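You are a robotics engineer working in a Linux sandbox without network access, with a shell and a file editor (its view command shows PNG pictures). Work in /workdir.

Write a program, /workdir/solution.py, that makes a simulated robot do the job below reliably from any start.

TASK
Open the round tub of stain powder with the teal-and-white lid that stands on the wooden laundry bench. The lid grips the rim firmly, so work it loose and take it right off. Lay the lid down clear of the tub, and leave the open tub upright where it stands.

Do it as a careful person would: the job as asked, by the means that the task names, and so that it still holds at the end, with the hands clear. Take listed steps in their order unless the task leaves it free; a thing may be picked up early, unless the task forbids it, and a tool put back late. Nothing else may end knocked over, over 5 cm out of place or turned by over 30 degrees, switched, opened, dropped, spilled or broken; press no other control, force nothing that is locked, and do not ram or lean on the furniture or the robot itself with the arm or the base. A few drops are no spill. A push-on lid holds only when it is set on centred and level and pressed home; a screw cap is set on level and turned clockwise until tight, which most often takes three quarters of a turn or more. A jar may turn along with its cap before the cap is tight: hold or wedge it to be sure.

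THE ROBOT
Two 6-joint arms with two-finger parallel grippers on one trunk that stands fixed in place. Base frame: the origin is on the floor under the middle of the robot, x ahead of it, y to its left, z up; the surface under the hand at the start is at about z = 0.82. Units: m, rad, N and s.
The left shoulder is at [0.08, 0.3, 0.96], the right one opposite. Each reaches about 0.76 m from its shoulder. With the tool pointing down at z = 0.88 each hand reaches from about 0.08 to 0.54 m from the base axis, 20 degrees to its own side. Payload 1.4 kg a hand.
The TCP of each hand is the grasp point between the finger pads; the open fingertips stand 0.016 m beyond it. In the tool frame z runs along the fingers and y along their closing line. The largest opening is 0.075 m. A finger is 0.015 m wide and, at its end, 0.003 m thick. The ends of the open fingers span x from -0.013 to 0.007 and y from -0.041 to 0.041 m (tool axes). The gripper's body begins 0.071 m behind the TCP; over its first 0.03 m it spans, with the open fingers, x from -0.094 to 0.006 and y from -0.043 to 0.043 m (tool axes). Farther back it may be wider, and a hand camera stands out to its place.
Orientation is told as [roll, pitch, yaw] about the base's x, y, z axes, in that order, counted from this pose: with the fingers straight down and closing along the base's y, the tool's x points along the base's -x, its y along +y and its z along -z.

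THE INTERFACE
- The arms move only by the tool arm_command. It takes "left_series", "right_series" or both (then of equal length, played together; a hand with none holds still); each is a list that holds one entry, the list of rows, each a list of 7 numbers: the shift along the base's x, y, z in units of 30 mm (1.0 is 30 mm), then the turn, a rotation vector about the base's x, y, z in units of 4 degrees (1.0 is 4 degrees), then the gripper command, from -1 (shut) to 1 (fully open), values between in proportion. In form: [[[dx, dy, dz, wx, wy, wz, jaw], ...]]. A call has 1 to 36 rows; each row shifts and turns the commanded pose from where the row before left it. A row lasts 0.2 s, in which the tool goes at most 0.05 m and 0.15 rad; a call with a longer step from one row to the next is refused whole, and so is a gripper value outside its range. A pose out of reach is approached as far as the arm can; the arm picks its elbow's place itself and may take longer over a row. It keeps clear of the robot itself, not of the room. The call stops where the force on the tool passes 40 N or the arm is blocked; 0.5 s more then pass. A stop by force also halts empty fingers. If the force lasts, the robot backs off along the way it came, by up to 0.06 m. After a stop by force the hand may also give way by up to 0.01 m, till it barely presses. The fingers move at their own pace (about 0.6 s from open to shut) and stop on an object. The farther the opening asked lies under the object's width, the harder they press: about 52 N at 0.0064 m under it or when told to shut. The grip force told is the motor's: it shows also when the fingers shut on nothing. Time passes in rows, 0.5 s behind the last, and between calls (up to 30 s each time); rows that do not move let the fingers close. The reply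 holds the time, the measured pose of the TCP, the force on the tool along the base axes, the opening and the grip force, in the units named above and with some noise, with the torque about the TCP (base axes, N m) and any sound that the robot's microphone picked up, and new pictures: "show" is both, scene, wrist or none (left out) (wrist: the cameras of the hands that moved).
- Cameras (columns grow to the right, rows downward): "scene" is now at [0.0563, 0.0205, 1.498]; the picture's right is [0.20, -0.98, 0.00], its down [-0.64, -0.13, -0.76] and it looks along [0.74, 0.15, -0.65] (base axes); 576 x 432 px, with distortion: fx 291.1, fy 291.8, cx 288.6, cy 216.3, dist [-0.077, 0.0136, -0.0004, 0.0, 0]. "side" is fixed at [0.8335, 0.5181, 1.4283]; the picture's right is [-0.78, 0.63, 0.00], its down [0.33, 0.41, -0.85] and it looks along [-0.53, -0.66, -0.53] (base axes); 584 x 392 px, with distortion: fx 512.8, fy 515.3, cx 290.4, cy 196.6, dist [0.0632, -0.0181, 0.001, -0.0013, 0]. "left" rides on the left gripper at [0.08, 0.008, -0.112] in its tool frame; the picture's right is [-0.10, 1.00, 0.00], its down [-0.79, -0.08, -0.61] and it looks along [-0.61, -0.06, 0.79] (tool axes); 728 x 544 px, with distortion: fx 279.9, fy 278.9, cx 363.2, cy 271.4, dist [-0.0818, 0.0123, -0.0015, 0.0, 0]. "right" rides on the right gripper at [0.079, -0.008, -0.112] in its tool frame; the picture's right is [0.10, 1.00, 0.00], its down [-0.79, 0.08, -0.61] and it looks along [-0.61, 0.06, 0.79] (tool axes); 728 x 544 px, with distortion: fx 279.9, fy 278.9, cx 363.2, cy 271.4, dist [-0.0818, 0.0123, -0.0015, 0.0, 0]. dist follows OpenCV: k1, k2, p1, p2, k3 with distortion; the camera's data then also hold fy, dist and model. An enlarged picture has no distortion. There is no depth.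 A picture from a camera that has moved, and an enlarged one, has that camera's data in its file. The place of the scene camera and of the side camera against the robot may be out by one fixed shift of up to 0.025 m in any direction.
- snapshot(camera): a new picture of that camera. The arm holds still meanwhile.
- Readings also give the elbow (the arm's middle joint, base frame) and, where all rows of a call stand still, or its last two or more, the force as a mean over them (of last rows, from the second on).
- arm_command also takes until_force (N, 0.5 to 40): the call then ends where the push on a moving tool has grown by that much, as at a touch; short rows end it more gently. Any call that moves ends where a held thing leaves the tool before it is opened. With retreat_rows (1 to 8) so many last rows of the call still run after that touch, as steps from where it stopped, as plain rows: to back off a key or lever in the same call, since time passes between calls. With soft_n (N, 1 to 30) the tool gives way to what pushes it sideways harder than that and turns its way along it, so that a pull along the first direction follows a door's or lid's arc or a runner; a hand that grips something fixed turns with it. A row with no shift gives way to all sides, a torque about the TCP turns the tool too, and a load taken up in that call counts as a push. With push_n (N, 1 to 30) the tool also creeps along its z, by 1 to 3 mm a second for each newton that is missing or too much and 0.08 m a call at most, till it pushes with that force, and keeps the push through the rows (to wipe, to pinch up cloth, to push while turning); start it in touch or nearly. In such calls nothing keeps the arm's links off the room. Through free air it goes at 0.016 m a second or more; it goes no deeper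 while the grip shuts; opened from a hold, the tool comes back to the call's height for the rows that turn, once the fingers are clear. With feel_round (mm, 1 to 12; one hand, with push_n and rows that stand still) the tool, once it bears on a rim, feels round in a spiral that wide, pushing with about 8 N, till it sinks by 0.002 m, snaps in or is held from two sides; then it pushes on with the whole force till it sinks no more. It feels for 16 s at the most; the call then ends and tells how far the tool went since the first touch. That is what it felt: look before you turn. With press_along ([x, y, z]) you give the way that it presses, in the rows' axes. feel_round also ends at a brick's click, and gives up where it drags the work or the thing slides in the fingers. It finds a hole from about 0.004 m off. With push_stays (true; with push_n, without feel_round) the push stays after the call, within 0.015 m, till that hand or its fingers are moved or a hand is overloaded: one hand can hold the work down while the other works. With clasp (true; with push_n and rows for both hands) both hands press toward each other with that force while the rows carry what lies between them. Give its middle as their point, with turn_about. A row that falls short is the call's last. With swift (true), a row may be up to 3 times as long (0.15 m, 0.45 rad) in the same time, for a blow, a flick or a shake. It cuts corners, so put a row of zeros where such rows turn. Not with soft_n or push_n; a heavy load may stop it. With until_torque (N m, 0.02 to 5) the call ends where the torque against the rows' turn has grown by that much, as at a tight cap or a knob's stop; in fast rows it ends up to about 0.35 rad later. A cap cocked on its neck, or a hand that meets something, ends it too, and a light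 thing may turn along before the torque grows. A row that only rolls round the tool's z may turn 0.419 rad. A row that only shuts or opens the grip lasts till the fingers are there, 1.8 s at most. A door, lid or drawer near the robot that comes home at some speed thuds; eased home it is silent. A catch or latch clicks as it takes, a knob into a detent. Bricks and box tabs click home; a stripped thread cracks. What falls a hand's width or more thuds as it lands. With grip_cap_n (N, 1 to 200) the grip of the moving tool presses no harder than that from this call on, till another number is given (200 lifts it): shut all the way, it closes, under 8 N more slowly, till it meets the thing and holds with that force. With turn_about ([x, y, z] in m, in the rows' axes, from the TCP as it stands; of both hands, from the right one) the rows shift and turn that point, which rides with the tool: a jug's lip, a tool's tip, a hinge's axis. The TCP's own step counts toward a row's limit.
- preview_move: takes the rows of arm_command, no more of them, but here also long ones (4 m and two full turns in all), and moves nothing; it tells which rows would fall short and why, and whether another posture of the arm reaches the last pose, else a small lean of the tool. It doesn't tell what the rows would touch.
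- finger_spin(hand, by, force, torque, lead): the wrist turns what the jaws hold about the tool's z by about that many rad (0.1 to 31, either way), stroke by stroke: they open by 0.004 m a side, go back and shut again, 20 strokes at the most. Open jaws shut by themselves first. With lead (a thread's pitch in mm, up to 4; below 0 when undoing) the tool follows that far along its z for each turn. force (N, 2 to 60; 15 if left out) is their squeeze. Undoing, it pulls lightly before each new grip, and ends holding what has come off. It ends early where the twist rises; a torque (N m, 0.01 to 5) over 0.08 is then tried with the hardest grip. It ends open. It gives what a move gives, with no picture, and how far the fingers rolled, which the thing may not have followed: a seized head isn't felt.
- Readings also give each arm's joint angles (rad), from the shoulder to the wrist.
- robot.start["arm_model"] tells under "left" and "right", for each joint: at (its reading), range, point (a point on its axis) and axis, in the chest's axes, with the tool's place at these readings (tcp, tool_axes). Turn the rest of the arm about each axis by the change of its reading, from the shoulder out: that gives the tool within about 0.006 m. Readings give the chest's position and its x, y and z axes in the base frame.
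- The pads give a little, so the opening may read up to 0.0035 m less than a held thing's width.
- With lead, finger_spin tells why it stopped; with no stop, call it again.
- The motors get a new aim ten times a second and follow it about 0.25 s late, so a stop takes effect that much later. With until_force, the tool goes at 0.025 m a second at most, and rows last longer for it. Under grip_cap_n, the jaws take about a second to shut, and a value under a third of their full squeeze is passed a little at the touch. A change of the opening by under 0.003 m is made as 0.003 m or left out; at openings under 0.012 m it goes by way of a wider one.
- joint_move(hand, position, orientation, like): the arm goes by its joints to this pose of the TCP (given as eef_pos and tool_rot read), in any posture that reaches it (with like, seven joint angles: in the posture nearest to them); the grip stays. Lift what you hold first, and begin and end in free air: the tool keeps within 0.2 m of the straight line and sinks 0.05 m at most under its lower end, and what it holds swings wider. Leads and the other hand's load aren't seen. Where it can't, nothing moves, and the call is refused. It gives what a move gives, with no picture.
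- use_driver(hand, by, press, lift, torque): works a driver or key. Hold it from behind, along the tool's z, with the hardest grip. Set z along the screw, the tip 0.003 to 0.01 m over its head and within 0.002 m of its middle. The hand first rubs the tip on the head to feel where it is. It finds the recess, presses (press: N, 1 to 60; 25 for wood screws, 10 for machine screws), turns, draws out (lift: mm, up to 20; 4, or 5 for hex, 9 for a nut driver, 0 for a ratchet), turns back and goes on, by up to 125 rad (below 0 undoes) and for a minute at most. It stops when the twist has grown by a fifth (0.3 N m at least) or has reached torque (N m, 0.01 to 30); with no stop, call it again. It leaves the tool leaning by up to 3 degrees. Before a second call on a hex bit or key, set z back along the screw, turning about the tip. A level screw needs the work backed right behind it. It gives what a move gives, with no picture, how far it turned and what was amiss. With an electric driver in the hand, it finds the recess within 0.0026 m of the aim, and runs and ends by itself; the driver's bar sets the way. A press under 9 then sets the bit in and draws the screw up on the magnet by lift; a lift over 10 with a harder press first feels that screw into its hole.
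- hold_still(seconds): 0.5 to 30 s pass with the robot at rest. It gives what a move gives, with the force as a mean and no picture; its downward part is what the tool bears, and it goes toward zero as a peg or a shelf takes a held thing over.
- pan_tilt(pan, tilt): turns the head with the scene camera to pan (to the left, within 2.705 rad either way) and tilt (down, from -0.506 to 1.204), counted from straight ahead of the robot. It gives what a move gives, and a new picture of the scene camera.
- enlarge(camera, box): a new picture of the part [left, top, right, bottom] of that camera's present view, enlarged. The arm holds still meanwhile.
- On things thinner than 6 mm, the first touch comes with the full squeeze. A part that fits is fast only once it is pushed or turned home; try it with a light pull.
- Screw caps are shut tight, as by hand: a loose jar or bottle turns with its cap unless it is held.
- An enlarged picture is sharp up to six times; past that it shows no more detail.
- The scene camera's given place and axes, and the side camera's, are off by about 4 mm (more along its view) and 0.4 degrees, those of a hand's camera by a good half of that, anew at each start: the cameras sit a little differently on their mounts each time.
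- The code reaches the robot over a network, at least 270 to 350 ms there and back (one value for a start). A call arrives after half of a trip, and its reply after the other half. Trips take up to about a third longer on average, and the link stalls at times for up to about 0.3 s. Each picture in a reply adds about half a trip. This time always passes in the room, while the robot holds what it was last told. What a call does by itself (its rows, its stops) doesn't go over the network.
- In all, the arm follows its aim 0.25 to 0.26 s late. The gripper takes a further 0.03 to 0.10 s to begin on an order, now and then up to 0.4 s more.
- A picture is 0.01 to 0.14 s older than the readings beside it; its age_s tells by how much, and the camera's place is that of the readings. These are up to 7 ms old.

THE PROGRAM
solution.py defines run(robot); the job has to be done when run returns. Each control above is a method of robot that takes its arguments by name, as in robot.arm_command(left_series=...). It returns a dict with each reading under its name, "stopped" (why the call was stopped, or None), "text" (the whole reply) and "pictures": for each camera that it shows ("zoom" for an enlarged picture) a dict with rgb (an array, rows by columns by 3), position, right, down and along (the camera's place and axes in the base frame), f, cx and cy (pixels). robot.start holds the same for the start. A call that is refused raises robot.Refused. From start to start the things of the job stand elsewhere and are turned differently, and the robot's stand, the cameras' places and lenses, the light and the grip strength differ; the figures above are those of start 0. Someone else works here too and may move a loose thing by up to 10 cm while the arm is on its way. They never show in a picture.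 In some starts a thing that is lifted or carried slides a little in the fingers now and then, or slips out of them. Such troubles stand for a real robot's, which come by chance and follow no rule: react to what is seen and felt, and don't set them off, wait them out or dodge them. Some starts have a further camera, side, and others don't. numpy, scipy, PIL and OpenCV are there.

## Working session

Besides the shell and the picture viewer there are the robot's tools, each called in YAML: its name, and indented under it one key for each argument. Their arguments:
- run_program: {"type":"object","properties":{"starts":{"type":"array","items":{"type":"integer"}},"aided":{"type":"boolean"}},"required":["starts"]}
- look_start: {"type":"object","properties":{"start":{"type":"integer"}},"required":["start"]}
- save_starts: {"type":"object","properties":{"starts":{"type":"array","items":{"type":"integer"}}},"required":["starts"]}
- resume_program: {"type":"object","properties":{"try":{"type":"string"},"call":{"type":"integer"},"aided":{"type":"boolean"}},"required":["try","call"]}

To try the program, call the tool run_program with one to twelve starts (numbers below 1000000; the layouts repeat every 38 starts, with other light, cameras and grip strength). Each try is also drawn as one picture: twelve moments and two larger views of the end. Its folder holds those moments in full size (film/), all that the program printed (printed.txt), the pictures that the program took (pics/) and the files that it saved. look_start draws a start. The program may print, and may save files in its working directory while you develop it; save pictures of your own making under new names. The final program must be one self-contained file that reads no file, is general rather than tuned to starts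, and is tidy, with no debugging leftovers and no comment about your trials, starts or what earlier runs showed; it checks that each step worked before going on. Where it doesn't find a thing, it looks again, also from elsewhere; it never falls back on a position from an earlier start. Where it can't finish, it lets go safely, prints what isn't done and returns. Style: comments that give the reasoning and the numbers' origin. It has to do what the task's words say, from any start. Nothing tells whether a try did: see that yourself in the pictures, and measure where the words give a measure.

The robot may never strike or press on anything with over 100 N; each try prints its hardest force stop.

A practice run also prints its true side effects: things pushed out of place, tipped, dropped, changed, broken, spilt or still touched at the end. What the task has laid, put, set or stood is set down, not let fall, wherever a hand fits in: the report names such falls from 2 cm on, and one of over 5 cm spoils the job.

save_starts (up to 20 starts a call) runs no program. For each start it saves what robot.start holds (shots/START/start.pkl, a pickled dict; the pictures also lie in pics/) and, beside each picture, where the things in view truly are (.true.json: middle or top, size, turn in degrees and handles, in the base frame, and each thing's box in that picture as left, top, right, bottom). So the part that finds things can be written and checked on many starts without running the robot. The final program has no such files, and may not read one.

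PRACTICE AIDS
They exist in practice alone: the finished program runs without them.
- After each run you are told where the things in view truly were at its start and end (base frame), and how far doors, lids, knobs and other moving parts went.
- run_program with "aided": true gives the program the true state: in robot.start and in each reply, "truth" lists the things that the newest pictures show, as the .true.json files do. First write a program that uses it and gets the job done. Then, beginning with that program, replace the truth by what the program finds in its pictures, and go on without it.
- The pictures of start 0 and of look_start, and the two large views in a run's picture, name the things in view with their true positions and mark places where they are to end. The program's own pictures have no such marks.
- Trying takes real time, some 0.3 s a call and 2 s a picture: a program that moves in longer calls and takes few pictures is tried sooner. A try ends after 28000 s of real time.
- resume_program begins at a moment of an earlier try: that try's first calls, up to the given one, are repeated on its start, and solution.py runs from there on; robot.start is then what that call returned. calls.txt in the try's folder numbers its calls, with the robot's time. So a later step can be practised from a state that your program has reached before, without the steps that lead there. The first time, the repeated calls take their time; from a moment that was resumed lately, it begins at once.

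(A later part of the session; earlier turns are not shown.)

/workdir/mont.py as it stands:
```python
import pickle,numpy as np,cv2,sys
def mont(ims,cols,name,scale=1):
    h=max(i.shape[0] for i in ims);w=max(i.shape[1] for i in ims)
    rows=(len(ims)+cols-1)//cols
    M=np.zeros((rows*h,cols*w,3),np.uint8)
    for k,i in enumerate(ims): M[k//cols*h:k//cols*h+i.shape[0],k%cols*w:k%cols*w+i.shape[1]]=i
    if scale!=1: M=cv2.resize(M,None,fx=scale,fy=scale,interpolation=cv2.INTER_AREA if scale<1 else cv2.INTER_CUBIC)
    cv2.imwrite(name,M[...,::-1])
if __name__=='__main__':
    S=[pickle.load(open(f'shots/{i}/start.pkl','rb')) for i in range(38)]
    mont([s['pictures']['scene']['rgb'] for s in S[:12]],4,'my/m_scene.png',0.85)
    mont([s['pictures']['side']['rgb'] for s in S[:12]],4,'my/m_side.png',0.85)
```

run_program:
  starts: [1035,1036,1037,1038,1039,1040,1041,1042,1043,1044,1045,1046]

```text
start 1035: the program ran to its end; ended at 128 s after 80 calls; force stops 0; side effects: none; picture: runs/046_start1035/film.png
truly, at the start (base frame, m): stain powder tub middle [0.462, -0.053, 0.883], turned -31.0 degrees; lid middle [0.462, -0.053, 0.944], turned -31.0 degrees; plastic hanger middle [0.781, 0.42, 0.823], turned -88.0 degrees; drying rack remote middle [0.773, -0.395, 0.827], turned -84.0 degrees; rack stop button middle [0.781, -0.386, 0.836], slid to -0.0 (shut 0.0, open 0.002); rack up button middle [0.806, -0.384, 0.836], slid to -0.0 (shut 0.0, open 0.002); fan remote middle [0.776, -0.48, 0.827], turned -93.0 degrees; sponge middle [0.72, -0.582, 0.836]
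truly, at the end (base frame, m): stain powder tub middle [0.462, -0.053, 0.883], turned -34.0 degrees; lid middle [0.464, 0.123, 0.825], turned 13.0 degrees; plastic hanger middle [0.781, 0.42, 0.823], turned -88.0 degrees
truly, parts that move: rack stop button slides from 0 (shut) to 2 (open) mm: -0 at the start, -0 to -0 on the way, -0 at the end; rack up button slides from 0 (shut) to 2 (open) mm: -0 at the start, -0 to -0 on the way, -0 at the end
Done: the open tub stands upright and its lid lies clear of it.

start 1036: the program ran to its end; ended at 134 s after 79 calls; force stops 0; side effects: none; picture: runs/046_start1036/film.png
truly, at the start (base frame, m): stain powder tub middle [0.56, 0.158, 0.883], turned 158.0 degrees; lid middle [0.56, 0.158, 0.944], turned 158.0 degrees; rack light button middle [0.777, -0.344, 0.836], slid to -0.0 (shut 0.0, open 0.002); plastic hanger middle [0.808, 0.47, 0.823], turned -87.0 degrees; rack down button middle [0.802, -0.34, 0.836], slid to -0.0 (shut 0.0, open 0.002); drying rack remote middle [0.819, -0.346, 0.827], turned -83.0 degrees; fan swing button middle [0.808, -0.423, 0.836], slid to -0.0 (shut 0.0, open 0.002); rack stop button middle [0.827, -0.337, 0.836], slid to -0.0 (shut 0.0, open 0.002); sponge middle [0.77, -0.534, 0.836]; fan remote middle [0.824, -0.431, 0.827], turned -92.0 degrees
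truly, at the end (base frame, m): stain powder tub middle [0.566, 0.156, 0.883], turned 157.0 degrees; lid middle [0.5, 0.31, 0.825], turned 173.0 degrees; plastic hanger middle [0.808, 0.47, 0.823], turned -87.0 degrees
truly, parts that move: rack light button slides from 0 (shut) to 2 (open) mm: -0 at the start, -0 to -0 on the way, -0 at the end; rack down button slides from 0 (shut) to 2 (open) mm: -0 at the start, -0 to -0 on the way, -0 at the end; fan swing button slides from 0 (shut) to 2 (open) mm: -0 at the start, -0 to -0 on the way, -0 at the end; rack stop button slides from 0 (shut) to 2 (open) mm: -0 at the start, -0 to -0 on the way, -0 at the end
Done: the open tub stands upright and its lid lies clear of it.

start 1037: the program ran to its end; ended at 124 s after 80 calls; force stops 0; side effects: none; picture: runs/046_start1037/film.png
truly, at the start (base frame, m): stain powder tub middle [0.549, 0.14, 0.883], turned -160.0 degrees; lid middle [0.549, 0.14, 0.944], turned -160.0 degrees; rack light button middle [0.69, -0.395, 0.836], slid to -0.0 (shut 0.0, open 0.002); rack down button middle [0.714, -0.393, 0.836], slid to -0.0 (shut 0.0, open 0.002); plastic hanger middle [0.752, 0.416, 0.823], turned -89.0 degrees; drying rack remote middle [0.731, -0.399, 0.827], turned -85.0 degrees; rack stop button middle [0.739, -0.39, 0.836], slid to -0.0 (shut 0.0, open 0.002); fan swing button middle [0.717, -0.475, 0.836], slid to -0.0 (shut 0.0, open 0.002); rack up button middle [0.764, -0.388, 0.836], slid to -0.0 (shut 0.0, open 0.002); fan remote middle [0.733, -0.484, 0.827], turned -94.0 degrees; fan speed button middle [0.742, -0.477, 0.836], slid to -0.0 (shut 0.0, open 0.002); sponge middle [0.675, -0.585, 0.836]; fan remote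 power button middle [0.767, -0.478, 0.836], slid to -0.0 (shut 0.0, open 0.002)
truly, at the end (base frame, m): stain powder tub middle [0.552, 0.142, 0.883], turned -160.0 degrees; lid middle [0.548, -0.023, 0.825], turned 166.0 degrees; rack light button middle [0.69, -0.395, 0.836], slid to -0.0 (shut 0.0, open 0.002); plastic hanger middle [0.752, 0.416, 0.823], turned -89.0 degrees; rack down button middle [0.714, -0.393, 0.836], slid to -0.0 (shut 0.0, open 0.002); rack stop button middle [0.739, -0.39, 0.836], slid to -0.0 (shut 0.0, open 0.002); drying rack remote middle [0.731, -0.399, 0.827], turned -85.0 degrees; rack up button middle [0.764, -0.388, 0.836], slid to -0.0 (shut 0.0, open 0.002); fan remote middle [0.733, -0.484, 0.827], turned -94.0 degrees
truly, parts that move: rack light button slides from 0 (shut) to 2 (open) mm: -0 at the start, -0 to -0 on the way, -0 at the end; rack down button slides from 0 (shut) to 2 (open) mm: -0 at the start, -0 to -0 on the way, -0 at the end; rack stop button slides from 0 (shut) to 2 (open) mm: -0 at the start, -0 to -0 on the way, -0 at the end; fan swing button slides from 0 (shut) to 2 (open) mm: -0 at the start, -0 to -0 on the way, -0 at the end; rack up button slides from 0 (shut) to 2 (open) mm: -0 at the start, -0 to -0 on the way, -0 at the end; fan speed button slides from 0 (shut) to 2 (open) mm: -0 at the start, -0 to -0 on the way, -0 at the end; fan remote power button slides from 0 (shut) to 2 (open) mm: -0 at the start, -0 to -0 on the way, -0 at the end
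Done: the open tub stands upright and its lid lies clear of it.

start 1038: the program ran to its end; ended at 127 s after 81 calls; force stops 0; side effects: none; picture: runs/046_start1038/film.png
truly, at the start (base frame, m): stain powder tub middle [0.432, -0.12, 0.883], turned 82.0 degrees; lid middle [0.432, -0.12, 0.944], turned 82.0 degrees; drying rack remote middle [0.688, -0.47, 0.827], turned -90.0 degrees; plastic hanger middle [0.786, 0.34, 0.823], turned -94.0 degrees; fan swing button middle [0.667, -0.545, 0.836], slid to -0.0 (shut 0.0, open 0.002); fan remote middle [0.682, -0.555, 0.827], turned -99.0 degrees; fan speed button middle [0.692, -0.549, 0.836], slid to -0.0 (shut 0.0, open 0.002); fan remote power button middle [0.716, -0.553, 0.836], slid to -0.0 (shut 0.0, open 0.002); sponge middle [0.614, -0.65, 0.836]; sock middle [0.825, -0.363, 0.825], its own corners (two of the hem, then the upper outer ends) [[0.693, -0.223, 0.829], [0.755, -0.42, 0.822], [0.999, -0.461, 0.823], [1.005, -0.38, 0.825]], the middle of its top edge [0.779, -0.338, 0.822], 100% lying open
truly, at the end (base frame, m): stain powder tub middle [0.429, -0.13, 0.883], turned 85.0 degrees; lid middle [0.427, 0.028, 0.825], turned 145.0 degrees
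truly, parts that move: fan swing button slides from 0 (shut) to 2 (open) mm: -0 at the start, -0 to -0 on the way, -0 at the end; fan speed button slides from 0 (shut) to 2 (open) mm: -0 at the start, -0 to -0 on the way, -0 at the end; fan remote power button slides from 0 (shut) to 2 (open) mm: -0 at the start, -0 to -0 on the way, -0 at the end
Done: the open tub stands upright and its lid lies clear of it.

start 1039: the program ran to its end; ended at 130 s after 80 calls; force stops 0; side effects: none; picture: runs/046_start1039/film.png
truly, at the start (base frame, m): stain powder tub middle [0.617, -0.07, 0.883], turned -26.0 degrees; lid middle [0.617, -0.07, 0.944], turned -26.0 degrees; plastic hanger middle [0.806, 0.396, 0.823], turned -90.0 degrees; drying rack remote middle [0.774, -0.419, 0.827], turned -86.0 degrees; fan remote middle [0.774, -0.504, 0.827], turned -95.0 degrees; sponge middle [0.715, -0.604, 0.836]
truly, at the end (base frame, m): stain powder tub middle [0.62, -0.072, 0.883], turned -23.0 degrees; lid middle [0.613, -0.248, 0.825], turned -42.0 degrees; drying rack remote middle [0.774, -0.419, 0.827], turned -86.0 degrees; fan remote middle [0.774, -0.504, 0.827], turned -95.0 degrees; rack up button middle [0.807, -0.408, 0.836], slid to -0.0 (shut 0.0, open 0.002); sponge middle [0.715, -0.604, 0.836]; hand towel middle [0.902, 0.02, 0.823], its own corners [[0.691, 0.169, 0.824], [0.7, -0.132, 0.823], [1.103, -0.124, 0.824], [1.094, 0.178, 0.824]], 100% lying open; peg jaw middle [0.835, -0.611, 0.825], turned to -0.0 degrees (shut 0.0, open 16.0); clothes peg middle [0.829, -0.617, 0.825], turned -15.0 degrees; plastic hanger middle [0.806, 0.396, 0.823], turned -90.0 degrees; sock middle [0.902, -0.301, 0.825], its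 own corners (two of the hem, then the upper outer ends) [[0.758, -0.172, 0.829], [0.837, -0.363, 0.822], [1.083, -0.384, 0.823], [1.082, -0.304, 0.825]], the middle of its top edge [0.854, -0.28, 0.822], 100% lying open
truly, parts that move: fan remote power button slides from 0 (shut) to 2 (open) mm: -0 at the start, -0 to -0 on the way, -0 at the end; peg jaw turns from 0 (shut) to 16 (open) degrees: -0 at the start, -0 to -0 on the way, -0 at the end; peg jaw turns from 0 (shut) to 16 (open) degrees: -0 at the start, -0 to -0 on the way, -0 at the end; peg jaw turns from 0 (shut) to 16 (open) degrees: -0 at the start, -0 to -0 on the way, -0 at the end; rack up button slides from 0 (shut) to 2 (open) mm: -0 at the start, -0 to -0 on the way, -0 at the end
Done: the open tub stands upright and its lid lies clear of it.

start 1040: the program ran to its end; ended at 203 s after 124 calls; force stops 0; side effects: none; picture: runs/046_start1040/film.png
truly, at the start (base frame, m): stain powder tub middle [0.576, -0.065, 0.883], turned -113.0 degrees; lid middle [0.576, -0.065, 0.944], turned -113.0 degrees; plastic hanger middle [0.742, 0.497, 0.823], turned -85.0 degrees; drying rack remote middle [0.779, -0.318, 0.827], turned -81.0 degrees; sponge middle [0.736, -0.507, 0.836]; fan remote middle [0.787, -0.402, 0.827], turned -90.0 degrees
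truly, at the end (base frame, m): stain powder tub middle [0.585, -0.065, 0.883], turned -120.0 degrees; lid middle [0.576, 0.099, 0.825], turned -83.0 degrees; plastic hanger middle [0.742, 0.497, 0.823], turned -85.0 degrees; drying rack remote middle [0.779, -0.318, 0.827], turned -81.0 degrees; rack stop button middle [0.787, -0.308, 0.836], slid to -0.0 (shut 0.0, open 0.002); rack up button middle [0.811, -0.304, 0.836], slid to -0.0 (shut 0.0, open 0.002); fan remote middle [0.787, -0.402, 0.827], turned -90.0 degrees; hand towel middle [0.869, 0.13, 0.823], its own corners [[0.646, 0.262, 0.824], [0.682, -0.038, 0.823], [1.082, 0.005, 0.824], [1.047, 0.304, 0.824]], 100% lying open
truly, parts that move: rack down button slides from 0 (shut) to 2 (open) mm: -0 at the start, -0 to -0 on the way, -0 at the end; rack stop button slides from 0 (shut) to 2 (open) mm: -0 at the start, -0 to -0 on the way, -0 at the end; rack up button slides from 0 (shut) to 2 (open) mm: -0 at the start, -0 to -0 on the way, -0 at the end
A step did not work: the left camera does not see the tub standing where it was.
Done: the open tub stands upright and its lid lies clear of it.

start 1041: the program ran to its end; ended at 127 s after 79 calls; force stops 0; side effects: none; picture: runs/046_start1041/film.png
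truly, at the start (base frame, m): stain powder tub middle [0.533, 0.05, 0.883], turned -24.0 degrees; lid middle [0.533, 0.05, 0.944], turned -24.0 degrees; rack light button middle [0.683, -0.386, 0.836], slid to -0.0 (shut 0.0, open 0.002); rack down button middle [0.708, -0.384, 0.836], slid to -0.0 (shut 0.0, open 0.002); drying rack remote middle [0.724, -0.391, 0.827], turned -87.0 degrees; rack stop button middle [0.733, -0.383, 0.836], slid to -0.0 (shut 0.0, open 0.002); plastic hanger middle [0.769, 0.423, 0.823], turned -91.0 degrees; fan swing button middle [0.708, -0.467, 0.836], slid to -0.0 (shut 0.0, open 0.002); rack up button middle [0.758, -0.381, 0.836], slid to -0.0 (shut 0.0, open 0.002); fan remote middle [0.723, -0.476, 0.827], turned -96.0 degrees; fan speed button middle [0.733, -0.469, 0.836], slid to -0.0 (shut 0.0, open 0.002); sponge middle [0.663, -0.576, 0.836]; fan remote power button middle [0.758, -0.472, 0.836], slid to -0.0 (shut 0.0, open 0.002)
truly, at the end (base frame, m): stain powder tub middle [0.536, 0.048, 0.883], turned -22.0 degrees; lid middle [0.537, -0.124, 0.825], turned -63.0 degrees; rack light button middle [0.683, -0.386, 0.836], slid to -0.0 (shut 0.0, open 0.002); rack down button middle [0.708, -0.384, 0.836], slid to -0.0 (shut 0.0, open 0.002); drying rack remote middle [0.724, -0.391, 0.827], turned -87.0 degrees; rack stop button middle [0.733, -0.383, 0.836], slid to -0.0 (shut 0.0, open 0.002); fan swing button middle [0.708, -0.467, 0.836], slid to -0.0 (shut 0.0, open 0.002); rack up button middle [0.758, -0.381, 0.836], slid to -0.0 (shut 0.0, open 0.002); fan remote middle [0.723, -0.476, 0.827], turned -96.0 degrees; fan speed button middle [0.733, -0.469, 0.836], slid to -0.0 (shut 0.0, open 0.002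); fan remote power button middle [0.758, -0.472, 0.836], slid to -0.0 (shut 0.0, open 0.002); sponge middle [0.663, -0.576, 0.836]; plastic hanger middle [0.769, 0.423, 0.823], turned -91.0 degrees
truly, parts that move: rack light button slides from 0 (shut) to 2 (open) mm: -0 at the start, -0 to -0 on the way, -0 at the end; rack down button slides from 0 (shut) to 2 (open) mm: -0 at the start, -0 to -0 on the way, -0 at the end; rack stop button slides from 0 (shut) to 2 (open) mm: -0 at the start, -0 to -0 on the way, -0 at the end; fan swing button slides from 0 (shut) to 2 (open) mm: -0 at the start, -0 to -0 on the way, -0 at the end; rack up button slides from 0 (shut) to 2 (open) mm: -0 at the start, -0 to -0 on the way, -0 at the end; fan speed button slides from 0 (shut) to 2 (open) mm: -0 at the start, -0 to -0 on the way, -0 at the end; fan remote power button slides from 0 (shut) to 2 (open) mm: -0 at the start, -0 to -0 on the way, -0 at the end
Done: the open tub stands upright and its lid lies clear of it.

start 1042: the program ran to its end; ended at 127 s after 79 calls; force stops 0; side effects: none; picture: runs/046_start1042/film.png
truly, at the start (base frame, m): stain powder tub middle [0.455, -0.018, 0.883], turned -140.0 degrees; rack light button middle [0.633, -0.402, 0.836], slid to -0.0 (shut 0.0, open 0.002); rack down button middle [0.658, -0.402, 0.836], slid to -0.0 (shut 0.0, open 0.002); lid middle [0.455, -0.018, 0.944], turned -140.0 degrees; drying rack remote middle [0.673, -0.41, 0.827], turned -91.0 degrees; rack stop button middle [0.683, -0.403, 0.836], slid to -0.0 (shut 0.0, open 0.002); fan swing button middle [0.652, -0.485, 0.836], slid to -0.0 (shut 0.0, open 0.002); rack up button middle [0.708, -0.403,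 0.836], slid to -0.0 (shut 0.0, open 0.002); fan remote middle [0.666, -0.495, 0.827], turned -100.0 degrees; plastic hanger middle [0.778, 0.399, 0.823], turned -95.0 degrees; sponge middle [0.598, -0.59, 0.836]; sock middle [0.812, -0.304, 0.825], its own corners (two of the hem, then the upper outer ends) [[0.68, -0.163, 0.829], [0.741, -0.36, 0.822], [0.985, -0.404, 0.823], [0.991, -0.323, 0.825]], the middle of its top edge [0.766, -0.279, 0.822], 100% lying open; peg jaw middle [0.718, -0.607, 0.825], turned to -0.0 degrees (shut 0.0, open 16.0); clothes peg middle [0.711, -0.613, 0.825], turned -20.0 degrees
truly, at the end (base frame, m): stain powder tub middle [0.458, -0.027, 0.883], turned -142.0 degrees; lid middle [0.462, 0.14, 0.825], turned -101.0 degrees; rack light button middle [0.633, -0.402, 0.836], slid to -0.0 (shut 0.0, open 0.002); rack down button middle [0.658, -0.402, 0.836], slid to -0.0 (shut 0.0, open 0.002); rack stop button middle [0.683, -0.403, 0.836], slid to -0.0 (shut 0.0, open 0.002); drying rack remote middle [0.673, -0.41, 0.827], turned -91.0 degrees; rack up button middle [0.708, -0.403, 0.836], slid to -0.0 (shut 0.0, open 0.002); plastic hanger middle [0.778, 0.399, 0.823], turned -95.0 degrees; fan swing button middle [0.652, -0.485, 0.836], slid to -0.0 (shut 0.0, open 0.002)
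truly, parts that move: rack light button slides from 0 (shut) to 2 (open) mm: -0 at the start, -0 to -0 on the way, -0 at the end; rack down button slides from 0 (shut) to 2 (open) mm: -0 at the start, -0 to -0 on the way, -0 at the end; rack stop button slides from 0 (shut) to 2 (open) mm: -0 at the start, -0 to -0 on the way, -0 at the end; fan swing button slides from 0 (shut) to 2 (open) mm: -0 at the start, -0 to -0 on the way, -0 at the end; rack up button slides from 0 (shut) to 2 (open) mm: -0 at the start, -0 to -0 on the way, -0 at the end; peg jaw turns from 0 (shut) to 16 (open) degrees: -0 at the start, -0 to -0 on the way, -0 at the end
Done: the open tub stands upright and its lid lies clear of it.

start 1043: the program ran to its end; ended at 126 s after 79 calls; force stops 0; side effects: none; picture: runs/046_start1043/film.png
truly, at the start (base frame, m): stain powder tub middle [0.499, -0.03, 0.883], turned -159.0 degrees; lid middle [0.499, -0.03, 0.944], turned -159.0 degrees; plastic hanger middle [0.769, 0.427, 0.823], turned -88.0 degrees; drying rack remote middle [0.764, -0.388, 0.827], turned -84.0 degrees; rack stop button middle [0.772, -0.379, 0.836], slid to -0.0 (shut 0.0, open 0.002); fan swing button middle [0.751, -0.465, 0.836], slid to -0.0 (shut 0.0, open 0.002); rack up button middle [0.797, -0.377, 0.836], slid to -0.0 (shut 0.0, open 0.002); fan remote middle [0.767, -0.473, 0.827], turned -93.0 degrees; fan speed button middle [0.776, -0.466, 0.836], slid to -0.0 (shut 0.0, open 0.002); sponge middle [0.711, -0.576, 0.836]; fan remote power button middle [0.801, -0.467, 0.836], slid to -0.0 (shut 0.0, open 0.002)
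truly, at the end (base frame, m): stain powder tub middle [0.502, -0.034, 0.883], turned -162.0 degrees; lid middle [0.501, 0.133, 0.825], turned -122.0 degrees; plastic hanger middle [0.769, 0.427, 0.823], turned -88.0 degrees; rack stop button middle [0.772, -0.379, 0.836], slid to -0.0 (shut 0.0, open 0.002); drying rack remote middle [0.764, -0.388, 0.827], turned -84.0 degrees
truly, parts that move: rack stop button slides from 0 (shut) to 2 (open) mm: -0 at the start, -0 to -0 on the way, -0 at the end; fan swing button slides from 0 (shut) to 2 (open) mm: -0 at the start, -0 to -0 on the way, -0 at the end; rack up button slides from 0 (shut) to 2 (open) mm: -0 at the start, -0 to -0 on the way, -0 at the end; fan speed button slides from 0 (shut) to 2 (open) mm: -0 at the start, -0 to -0 on the way, -0 at the end; fan remote power button slides from 0 (shut) to 2 (open) mm: -0 at the start, -0 to -0 on the way, -0 at the end
Done: the open tub stands upright and its lid lies clear of it.

start 1044: the program ran to its end; ended at 124 s after 78 calls; force stops 0; side effects: none; picture: runs/046_start1044/film.png
truly, at the start (base frame, m): stain powder tub middle [0.451, 0.164, 0.883], turned -1.0 degrees; lid middle [0.451, 0.164, 0.944], turned -1.0 degrees; rack light button middle [0.692, -0.328, 0.836], slid to -0.0 (shut 0.0, open 0.002); rack down button middle [0.717, -0.325, 0.836], slid to -0.0 (shut 0.0, open 0.002); plastic hanger middle [0.71, 0.485, 0.823], turned -86.0 degrees; drying rack remote middle [0.734, -0.33, 0.827], turned -82.0 degrees; fan swing button middle [0.724, -0.407, 0.836], slid to -0.0 (shut 0.0, open 0.002); rack stop button middle [0.741, -0.321, 0.836], slid to -0.0 (shut 0.0, open 0.002); fan remote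 middle [0.74, -0.415, 0.827], turned -91.0 degrees; sponge middle [0.688, -0.519, 0.836]; fan speed button middle [0.749, -0.407, 0.836], slid to -0.0 (shut 0.0, open 0.002); rack up button middle [0.766, -0.318, 0.836], slid to -0.0 (shut 0.0, open 0.002); fan remote power button middle [0.774, -0.408, 0.836], slid to -0.0 (shut 0.0, open 0.002)
truly, at the end (base frame, m): stain powder tub middle [0.454, 0.164, 0.883], turned 0.0 degrees; lid middle [0.447, 0.0, 0.825], turned -50.0 degrees; plastic hanger middle [0.71, 0.485, 0.823], turned -86.0 degrees; rack light button middle [0.692, -0.328, 0.836], slid to -0.0 (shut 0.0, open 0.002); rack down button middle [0.717, -0.325, 0.836], slid to -0.0 (shut 0.0, open 0.002); drying rack remote middle [0.734, -0.33, 0.827], turned -82.0 degrees; rack stop button middle [0.741, -0.321, 0.836], slid to -0.0 (shut 0.0, open 0.002)
truly, parts that move: rack light button slides from 0 (shut) to 2 (open) mm: -0 at the start, -0 to -0 on the way, -0 at the end; rack down button slides from 0 (shut) to 2 (open) mm: -0 at the start, -0 to -0 on the way, -0 at the end; fan swing button slides from 0 (shut) to 2 (open) mm: -0 at the start, -0 to -0 on the way, -0 at the end; rack stop button slides from 0 (shut) to 2 (open) mm: -0 at the start, -0 to -0 on the way, -0 at the end; fan speed button slides from 0 (shut) to 2 (open) mm: -0 at the start, -0 to -0 on the way, -0 at the end; rack up button slides from 0 (shut) to 2 (open) mm: -0 at the start, -0 to -0 on the way, -0 at the end; fan remote power button slides from 0 (shut) to 2 (open) mm: -0 at the start, -0 to -0 on the way, -0 at the end
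Done: the open tub stands upright and its lid lies clear of it.

start 1045: the program ran to its end; ended at 125 s after 80 calls; force stops 0; side effects: none; picture: runs/046_start1045/film.png
truly, at the start (base frame, m): stain powder tub middle [0.531, -0.145, 0.883], turned -98.0 degrees; lid middle [0.531, -0.145, 0.944], turned -98.0 degrees; rack light button middle [0.695, -0.506, 0.836], slid to -0.0 (shut 0.0, open 0.002); rack down button middle [0.72, -0.507, 0.836], slid to -0.0 (shut 0.0, open 0.002); drying rack remote middle [0.736, -0.516, 0.827], turned -91.0 degrees; rack stop button middle [0.745, -0.508, 0.836], slid to -0.0 (shut 0.0, open 0.002); plastic hanger middle [0.851, 0.292, 0.823], turned -95.0 degrees; rack up button middle [0.77, -0.508, 0.836], slid to -0.0 (shut 0.0, open 0.002); fan swing button middle [0.714, -0.589, 0.836], slid to -0.0 (shut 0.0, open 0.002); fan remote middle [0.728, -0.6, 0.827], turned -100.0 degrees; fan speed button middle [0.738, -0.594, 0.836], slid to -0.0 (shut 0.0, open 0.002)
truly, at the end (base frame, m): stain powder tub middle [0.532, -0.144, 0.883], turned -100.0 degrees; lid middle [0.533, 0.024, 0.825], turned -57.0 degrees; plastic hanger middle [0.851, 0.292, 0.823], turned -95.0 degrees; drying rack remote middle [0.736, -0.516, 0.827], turned -91.0 degrees
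truly, parts that move: rack light button slides from 0 (shut) to 2 (open) mm: -0 at the start, -0 to -0 on the way, -0 at the end; rack down button slides from 0 (shut) to 2 (open) mm: -0 at the start, -0 to -0 on the way, -0 at the end; rack stop button slides from 0 (shut) to 2 (open) mm: -0 at the start, -0 to -0 on the way, -0 at the end; rack up button slides from 0 (shut) to 2 (open) mm: -0 at the start, -0 to -0 on the way, -0 at the end; fan swing button slides from 0 (shut) to 2 (open) mm: -0 at the start, -0 to -0 on the way, -0 at the end; fan speed button slides from 0 (shut) to 2 (open) mm: -0 at the start, -0 to -0 on the way, -0 at the end
Done: the open tub stands upright and its lid lies clear of it.

start 1046: the program ran to its end; ended at 127 s after 78 calls; force stops 0; side effects: none; picture: runs/046_start1046/film.png
truly, at the start (base frame, m): stain powder tub middle [0.58, -0.054, 0.883], turned -76.0 degrees; lid middle [0.58, -0.054, 0.944], turned -76.0 degrees; rack light button middle [0.697, -0.416, 0.836], slid to -0.0 (shut 0.0, open 0.002); rack down button middle [0.722, -0.416, 0.836], slid to -0.0 (shut 0.0, open 0.002); drying rack remote middle [0.738, -0.425, 0.827], turned -91.0 degrees; fan remote middle [0.73, -0.509, 0.827], turned -100.0 degrees; fan speed button middle [0.741, -0.503, 0.836], slid to -0.0 (shut 0.0, open 0.002); sponge middle [0.662, -0.604, 0.836]; plastic hanger middle [0.845, 0.384, 0.823], turned -95.0 degrees; fan remote power button middle [0.765, -0.507, 0.836], slid to -0.0 (shut 0.0, open 0.002)
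truly, at the end (base frame, m): stain powder tub middle [0.58, -0.054, 0.883], turned -75.0 degrees; lid middle [0.581, 0.118, 0.825], turned -47.0 degrees; drying rack remote middle [0.738, -0.425, 0.827], turned -91.0 degrees; plastic hanger middle [0.845, 0.384, 0.823], turned -95.0 degrees; fan remote middle [0.73, -0.509, 0.827], turned -100.0 degrees
truly, parts that move: rack light button slides from 0 (shut) to 2 (open) mm: -0 at the start, -0 to -0 on the way, -0 at the end; rack down button slides from 0 (shut) to 2 (open) mm: -0 at the start, -0 to -0 on the way, -0 at the end; fan speed button slides from 0 (shut) to 2 (open) mm: -0 at the start, -0 to -0 on the way, -0 at the end; fan remote power button slides from 0 (shut) to 2 (open) mm: -0 at the start, -0 to -0 on the way, -0 at the end
Done: the open tub stands upright and its lid lies clear of it.
```

```bash
cd /workdir && cut -c1-110 runs/046_start1040/calls.txt | sed -n 1,70p; ls runs/046_start1040/pics | grep png | tr '\n' ' '; cat mv2.py; cat t20.py
```

```text
1 0.2 s snapshot
2 2.7 s arm_command
3 3.0 s snapshot
4 7.7 s arm_command
5 8.1 s snapshot
6 10.5 s arm_command
7 10.9 s snapshot
8 11.9 s snapshot
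9 18.8 s arm_command
10 19.2 s snapshot
11 20.3 s snapshot
12 23.1 s arm_command
13 23.5 s snapshot
14 24.6 s snapshot
15 26.8 s arm_command
16 27.2 s snapshot
17 28.3 s snapshot
18 30.9 s arm_command
19 32.6 s arm_command
20 34.7 s arm_command
21 35.1 s snapshot
22 37.5 s arm_command
23 39.2 s arm_command
24 40.5 s arm_command
25 42.6 s arm_command
26 44.3 s arm_command
27 46.2 s arm_command
28 46.6 s snapshot
29 47.8 s snapshot
30 48.9 s snapshot
31 51.8 s arm_command
32 52.2 s snapshot
33 54.8 s arm_command
34 55.1 s snapshot
35 57.2 s arm_command
36 57.5 s snapshot
37 60.1 s arm_command
38 61.8 s arm_command
39 63.3 s arm_command
40 63.7 s snapshot
41 66.4 s arm_command
42 66.7 s snapshot
43 67.8 s snapshot
44 68.8 s snapshot
45 71.0 s arm_command
46 73.1 s arm_command
47 74.4 s arm_command
48 76.5 s arm_command
49 78.0 s arm_command
50 78.5 s snapshot
51 83.0 s arm_command
52 83.4 s snapshot
53 85.9 s arm_command
54 86.3 s snapshot
55 87.3 s snapshot
56 94.0 s arm_command
57 94.4 s snapshot
58 95.5 s snapshot
59 98.3 s arm_command
60 98.7 s snapshot
61 99.7 s snapshot
62 101.9 s arm_command
63 102.3 s snapshot
64 103.3 s snapshot
65 105.9 s arm_command
66 107.6 s arm_command
67 109.7 s arm_command
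68 110.1 s snapshot
69 112.5 s arm_command
70 114.2 s arm_command
000_left.png 000_right.png 000_scene.png 000_side.png 001_scene.png 003_scene.png 005_scene.png 007_left.png 008_right.png 011_left.png 012_right.png 014_left.png 015_right.png 018_left.png 019_right.png 024_left.png 033_left.png 034_right.png 036_scene.png 038_left.png 041_left.png 043_left.png 048_left.png 051_left.png 052_left.png 053_left.png 060_scene.png 062_scene.png 064_left.png 065_right.png 068_left.png 069_right.png 071_left.png 072_right.png 075_left.png 076_right.png 081_left.png 090_left.png 091_right.png 092_scene.png 094_left.png 096_left.png 099_left.png 103_left.png 106_left.png 108_left.png 114_left.png 141_scene.png 143_right.png import sys,cv2,glob
from mont import mont
cols=int(sys.argv[1]); sc=float(sys.argv[2]); ims=[]
for a in sys.argv[3:]:
    for f in sorted(glob.glob(a)):
        im=cv2.imread(f)[...,::-1].copy(); cv2.putText(im,f.replace('runs/','').replace('/pics','')[:-4],(5,22),0,0.8,(255,255,0),2); ims.append(im)
mont(ims,cols,'my/v.png',sc)
# t20.py RUN PICFILE t gap lid : candidate fits for one picture, guess = last sighting before t
from t15 import *
def one(run,name,t,gap,lid,reach=0.025):
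    n=int(run.split('start')[1]); K=kins(n%38); L=logs(run); h=name.split('_')[1]
    S=[json.loads(l) for l in open(f'runs/{run}/seen.jsonl')]
    g=[l for l in S if l['hand']==h and l['t']<t][-1]; g=np.array(g['top']),np.array(g['axis'])
    e=[x for x in L if x['t']<=t][-1]; pose=K[h].pose(np.array(e[h][1]))
    pic=with_layers(balanced(load(f"runs/{run}/pics/{name}.png"))); pic['clear']=past_fingers(pic,pose,gap)
    shades = cv2.GaussianBlur(np.log(pic["rgb"] + 15), (0, 0), 0.8)
    fits=[]
    for guess in search_tub(pic,*g,reach,lid):
        for spans in ((8,6,4,3),(4,3,3)):
            f=fit_tub(pic,*guess,spans,lid); fits.append((f,fit_tub.last))
    fits.sort(key=lambda f:-f[0][2].sum()); ims=[]
    for f,(px,ok,found) in fits[:12:4]:
        print(((f[0]-g[0])*1e3).round(),np.degrees(f[1][:2]).round(1),f[2].round(2),colour_score(pic,*f[:2],lid).round(2))
        im=cv2.resize(np.clip(pic['rgb']+(1-pic['clear'])[...,None]*[40,0,40],0,255).astype(np.uint8),None,fx=3,fy=3,interpolation=cv2.INTER_CUBIC)
        for p,o in zip(px,ok): cv2.circle(im,(int(p[0]*3+1.5),int(p[1]*3+1.5)),2,(0,255,0) if o else (255,0,0),-1)
        lo=np.maximum(px.min(0)*3-70,0).astype(int); hi=(px.max(0)*3+70).astype(int); ims.append(cv2.resize(im[lo[1]:hi[1],lo[0]:hi[0]],(600,600)))
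    return ims
if __name__=='__main__':
    a=sys.argv; mont(one(a[1],a[2],float(a[3]),float(a[4]),float(a[5]))[:2],2,'my/v.png',1)
```

View /workdir/runs/046_start1040/film.png

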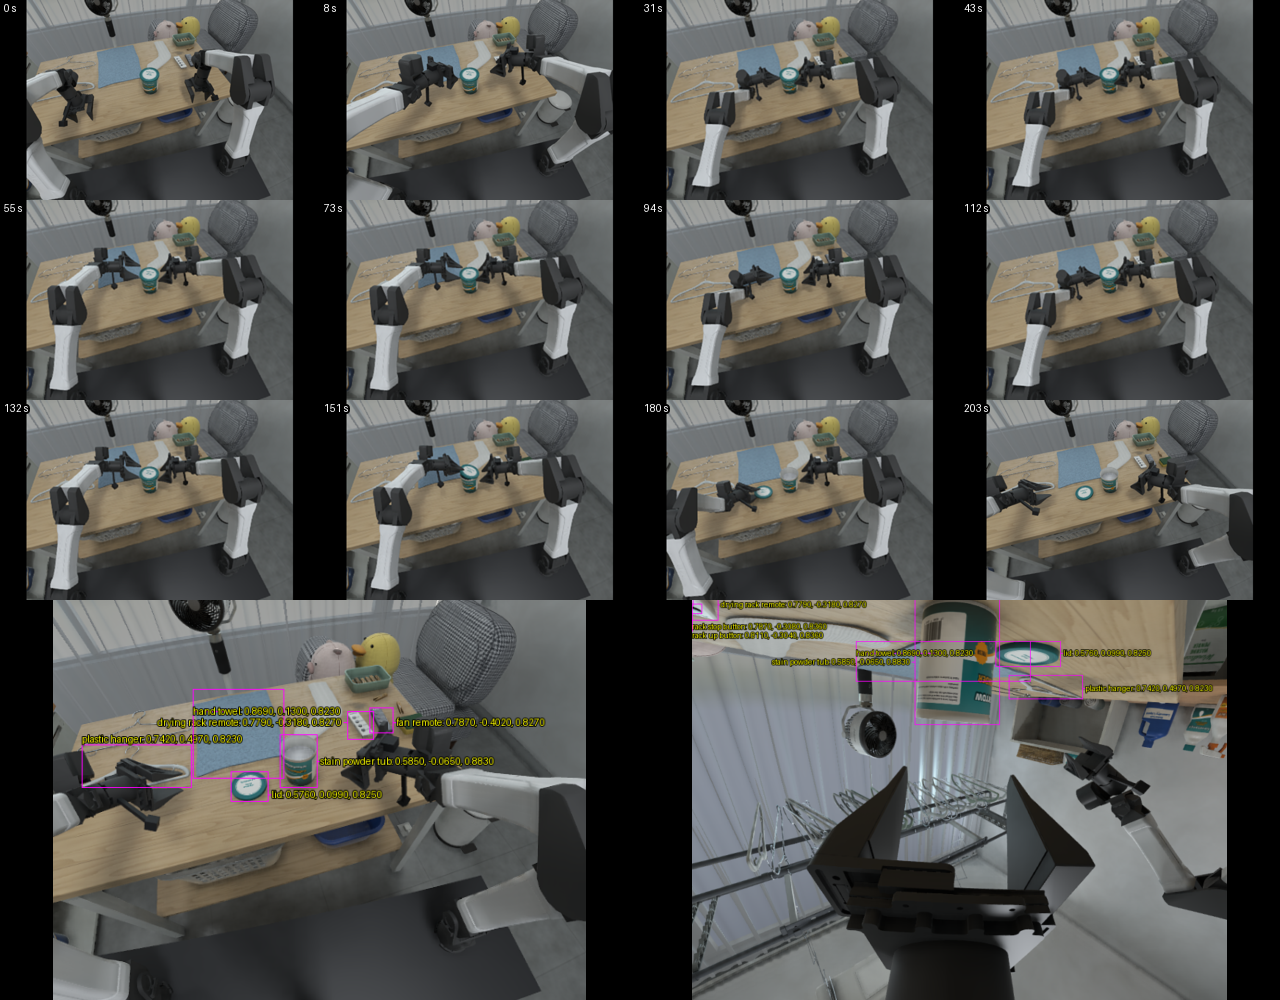

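```bash
cd /workdir && P=runs/046_start1040/pics && python3 mv2.py 3 0.7 $P/043_left.png $P/048_left.png $P/051_left.png $P/099_left.png $P/103_left.png $P/106_left.png; cat t15.py | head -40; cat $P/051_left.json; ls runs/046_start1040
```

```text
# overlay logged fits: t15.py RUN hand t0 t1
from tl2 import *
def seen(run):
    L=[json.loads(l) for l in open(f'runs/{run}/seen.jsonl')]
    out=[]
    for h in HANDS:
        fs=sorted(glob.glob(f'runs/{run}/pics/*_{h}.png'))[1:]
        P=[json.load(open(f[:-4]+'.json')) for f in fs]
        yield h,fs,P,[l for l in L if l['hand']==h]
def overlay(pic,top,axis,sc=2):
    shades = cv2.GaussianBlur(np.log(pic["rgb"].astype(np.float32) + 15), (0, 0), 0.8)
    axes,camera=around(pic,top,axis)
    E=tub_edges(camera); kind=np.repeat(range(len(E)),[len(e[0]) for e in E])
    arms,tan,li=(np.concatenate(p)@axes.T for p in zip(*E))
    px,n,off,found=find_edges(pic,shades,top+arms,tan,li,3)
    im=cv2.resize(pic['rgb'],None,fx=sc,fy=sc,interpolation=cv2.INTER_CUBIC)
    ok=found&(np.abs(off)<np.array([1.2,1.2,2.2,3.0])[kind])
    for p,o in zip(px,ok): cv2.circle(im,(int((p[0]+.5)*sc),int((p[1]+.5)*sc)),2,(0,255,0) if o else (255,0,0),-1)
    lo=np.maximum(px.min(0)*sc-50,0).astype(int); hi=(px.max(0)*sc+50).astype(int)
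    return im[lo[1]:hi[1],lo[0]:hi[0]],[ok[kind==i].mean().round(2) for i in range(len(E))]
def pairs(run):
    """(file, log entry) matched by the camera's distance to the tcp"""
    for h,fs,P,L in seen(run):
        if not L: continue
        V=np.array([[np.array([p['right'],p['down'],p['along']])@(np.array(l['tcp'])-p['position']) for p in P] for l in L])
        ref=min(V.reshape(-1,3),key=lambda r:np.linalg.norm(V-r,axis=-1).min(1).sum())
        for l,v in zip(L,V):
            d=np.linalg.norm(v-ref,axis=-1)
            if 'cam' in l: d=np.linalg.norm(np.array([p['position'] for p in P])-l['cam'],axis=-1)
            yield fs[d.argmin()],l
if __name__=='__main__':
    ims=[]
    for a in sys.argv[1:]:
        run,h,t0,t1=a.split(',')
        for f,l in pairs(run):
            if l['hand']==h and float(t0)<=l['t']<=float(t1):
                im,sh=overlay(load(f),np.array(l['top']),np.array(l['axis'])); im=cv2.resize(im,(520,460))
                cv2.putText(im,f[5:-4].replace('/pics',''),(5,16),0,0.55,(255,255,0),1); ims.append(im)
                tr=np.array(l['true'][0])+[0,0,0.066] if l['true'] else 0
                print(f,round(l['t']),((l['top']-tr)*1e3).round(),np.degrees(l['axis'][:2]).round(1),*sh)
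{"position": [0.4796, 0.093, 0.9927], "right": [0.106, 0.2622, -0.9592], "down": [0.7041, 0.6614, 0.2585], "along": [0.7022, -0.7028, -0.1146], "f": 279.9, "cx": 363.2, "cy": 271.4, "fy": 278.9, "dist": [-0.0818, 0.0123, -0.0015, 0.0, 0], "model": "radial", "age_s": 0.096}calls.txt
film
film.png
pics
printed.txt
solution.py
```

View /workdir/my/v.png

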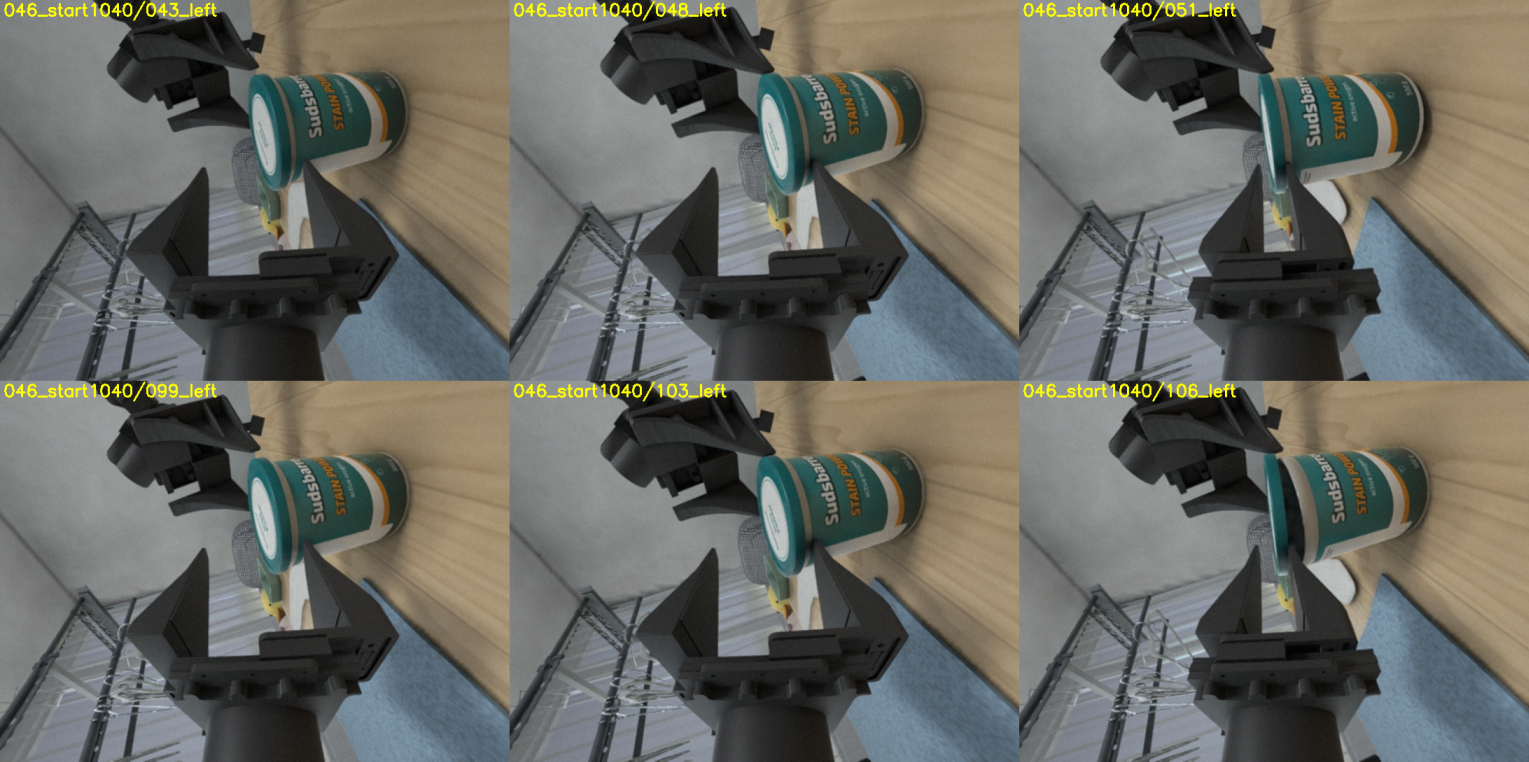

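```bash
cd /workdir && P=runs/046_start1040/pics && python3 - <<'E'
import cv2
from mont import mont
ims=[]
for n in ['018','024','033','075','081','090']:
    im=cv2.imread(f'runs/046_start1040/pics/{n}_left.png')[...,::-1][60:340,280:640].copy()
    im=cv2.resize(im,None,fx=1.5,fy=1.5,interpolation=cv2.INTER_CUBIC)
    cv2.putText(im,n,(5,22),0,0.8,(255,255,0),2); ims.append(im)
mont(ims,3,'my/v2.png',1)
E
sed -n 66,90p runs/046_start1040/calls.txt | tr '\n' ';'
cat > solution.py <<'E'
def run(robot):
    print([l for l in robot.start["text"].splitlines() if "heard" in l or "gap" in l or "force" in l])
    r = robot.snapshot(camera="scene")
    print([t for t in r.get("truth", []) if "lid" in str(t)[:60] or "tub" in str(t)[:60]])
E
```

```text
66 107.6 s arm_command;67 109.7 s arm_command;68 110.1 s snapshot;69 112.5 s arm_command;70 114.2 s arm_command;71 115.5 s arm_command;72 117.6 s arm_command;73 119.3 s arm_command;74 121.2 s arm_command;75 121.6 s snapshot;76 122.6 s snapshot;77 123.7 s snapshot;78 126.5 s arm_command;79 126.9 s snapshot;80 129.7 s arm_command;81 130.1 s snapshot;82 132.3 s arm_command;83 132.8 s snapshot;84 135.4 s arm_command;85 137.1 s arm_command;86 138.6 s arm_command;87 139.0 s snapshot;88 141.4 s arm_command;89 141.8 s snapshot;90 144.5 s arm_command;
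```

View /workdir/my/v2.png

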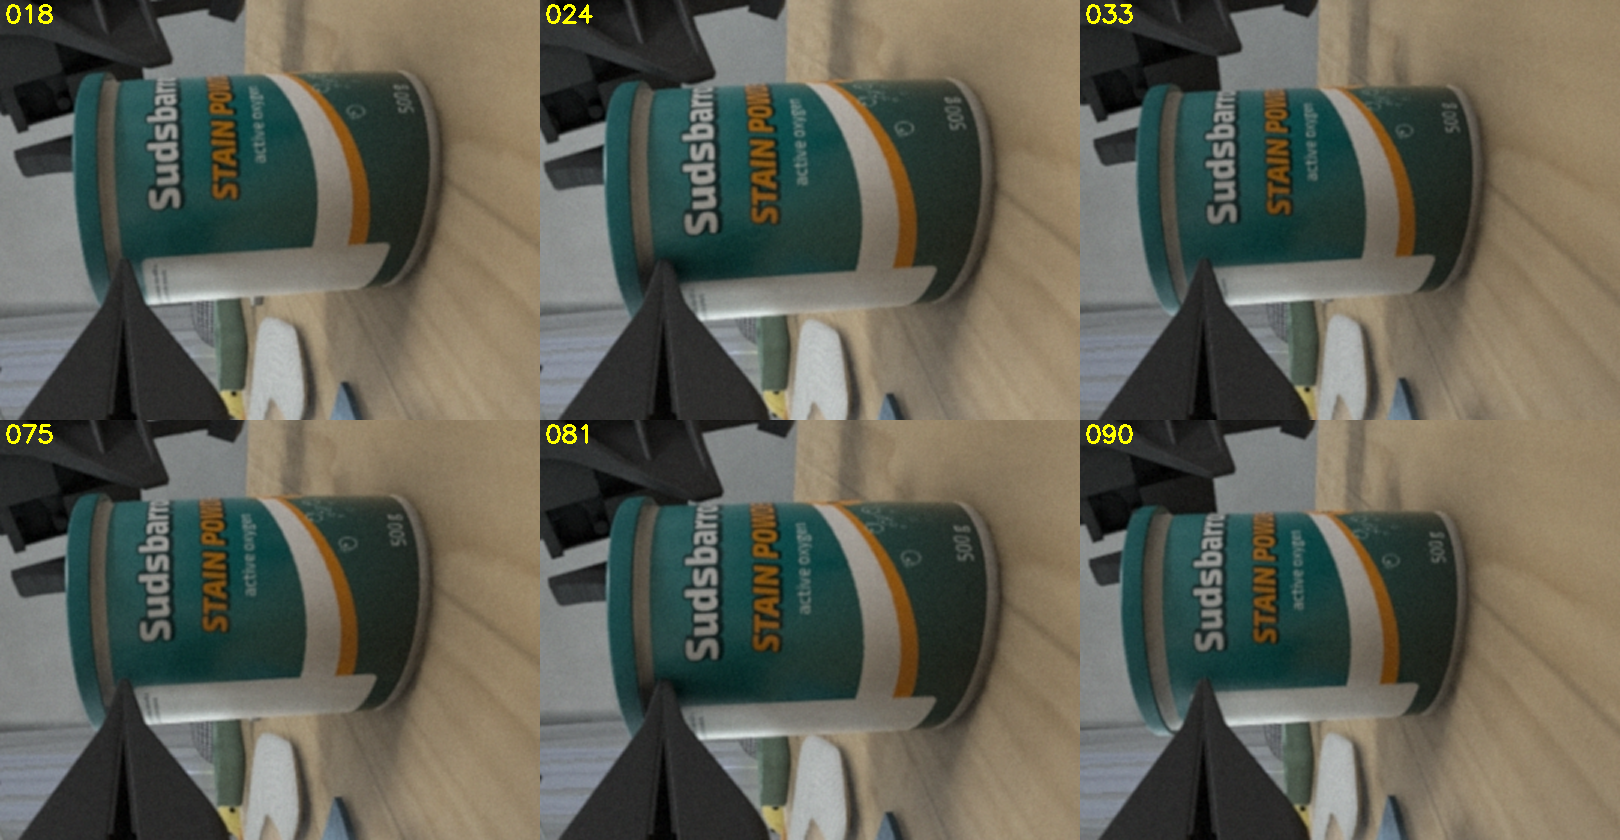

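resume_program:
  try: "046_start1040"
  call: 22
  aided: true

```text
start 1040: the program ran to its end; ended at 38 s after 1 calls; force stops 0; side effects: stain tub is still touched; stain tub/cap is still touched; picture: runs/047_start1040/film.png
truly, at the start (base frame, m): stain powder tub middle [0.576, -0.065, 0.883], turned -113.0 degrees; lid middle [0.576, -0.065, 0.944], turned -113.0 degrees; plastic hanger middle [0.742, 0.497, 0.823], turned -85.0 degrees; drying rack remote middle [0.779, -0.318, 0.827], turned -81.0 degrees; sponge middle [0.736, -0.507, 0.836]; fan remote middle [0.787, -0.402, 0.827], turned -90.0 degrees
truly, at the end (base frame, m): stain powder tub middle [0.578, -0.064, 0.883], turned -115.0 degrees; lid middle [0.578, -0.065, 0.944], turned -115.0 degrees; drying rack remote middle [0.779, -0.318, 0.827], turned -81.0 degrees; hand towel middle [0.869, 0.13, 0.823], its own corners [[0.646, 0.262, 0.824], [0.682, -0.038, 0.823], [1.082, 0.005, 0.824], [1.047, 0.304, 0.824]], 100% lying open; sock middle [0.897, -0.189, 0.825], its own corners (two of the hem, then the upper outer ends) [[0.743, -0.073, 0.829], [0.837, -0.256, 0.822], [1.084, -0.257, 0.823], [1.077, -0.176, 0.825]], the middle of its top edge [0.847, -0.172, 0.822], 100% lying open; fan remote middle [0.787, -0.402, 0.827], turned -90.0 degrees; sponge middle [0.736, -0.507, 0.836]
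['left_contact_force: [2.6, 14.7, -1.3]', 'left_mean force: [3.97, 14.57, -1.05]', 'left_finger_gap: 0.0058', 'left_grasp_force: 0.0', 'right_contact_force: [0.5, -13.1, 0.7]', 'right_mean force: [0.2, -14.21, 1.53]', 'right_finger_gap: 0.075', 'right_grasp_force: 0.3', 'heard: pop']
[{'name': 'stain powder tub', 'centre': [0.578, -0.064, 0.883], 'size': [0.104, 0.104, 0.125], 'yaw': -115.0, 'tilt': 0, 'foot_top_z': [0.82, 0.946]}, {'name': 'lid', 'centre': [0.578, -0.065, 0.944], 'size': [0.112, 0.112, 0.01], 'yaw': -115.0, 'tilt': 1, 'foot_top_z': [0.939, 0.95]}]
```

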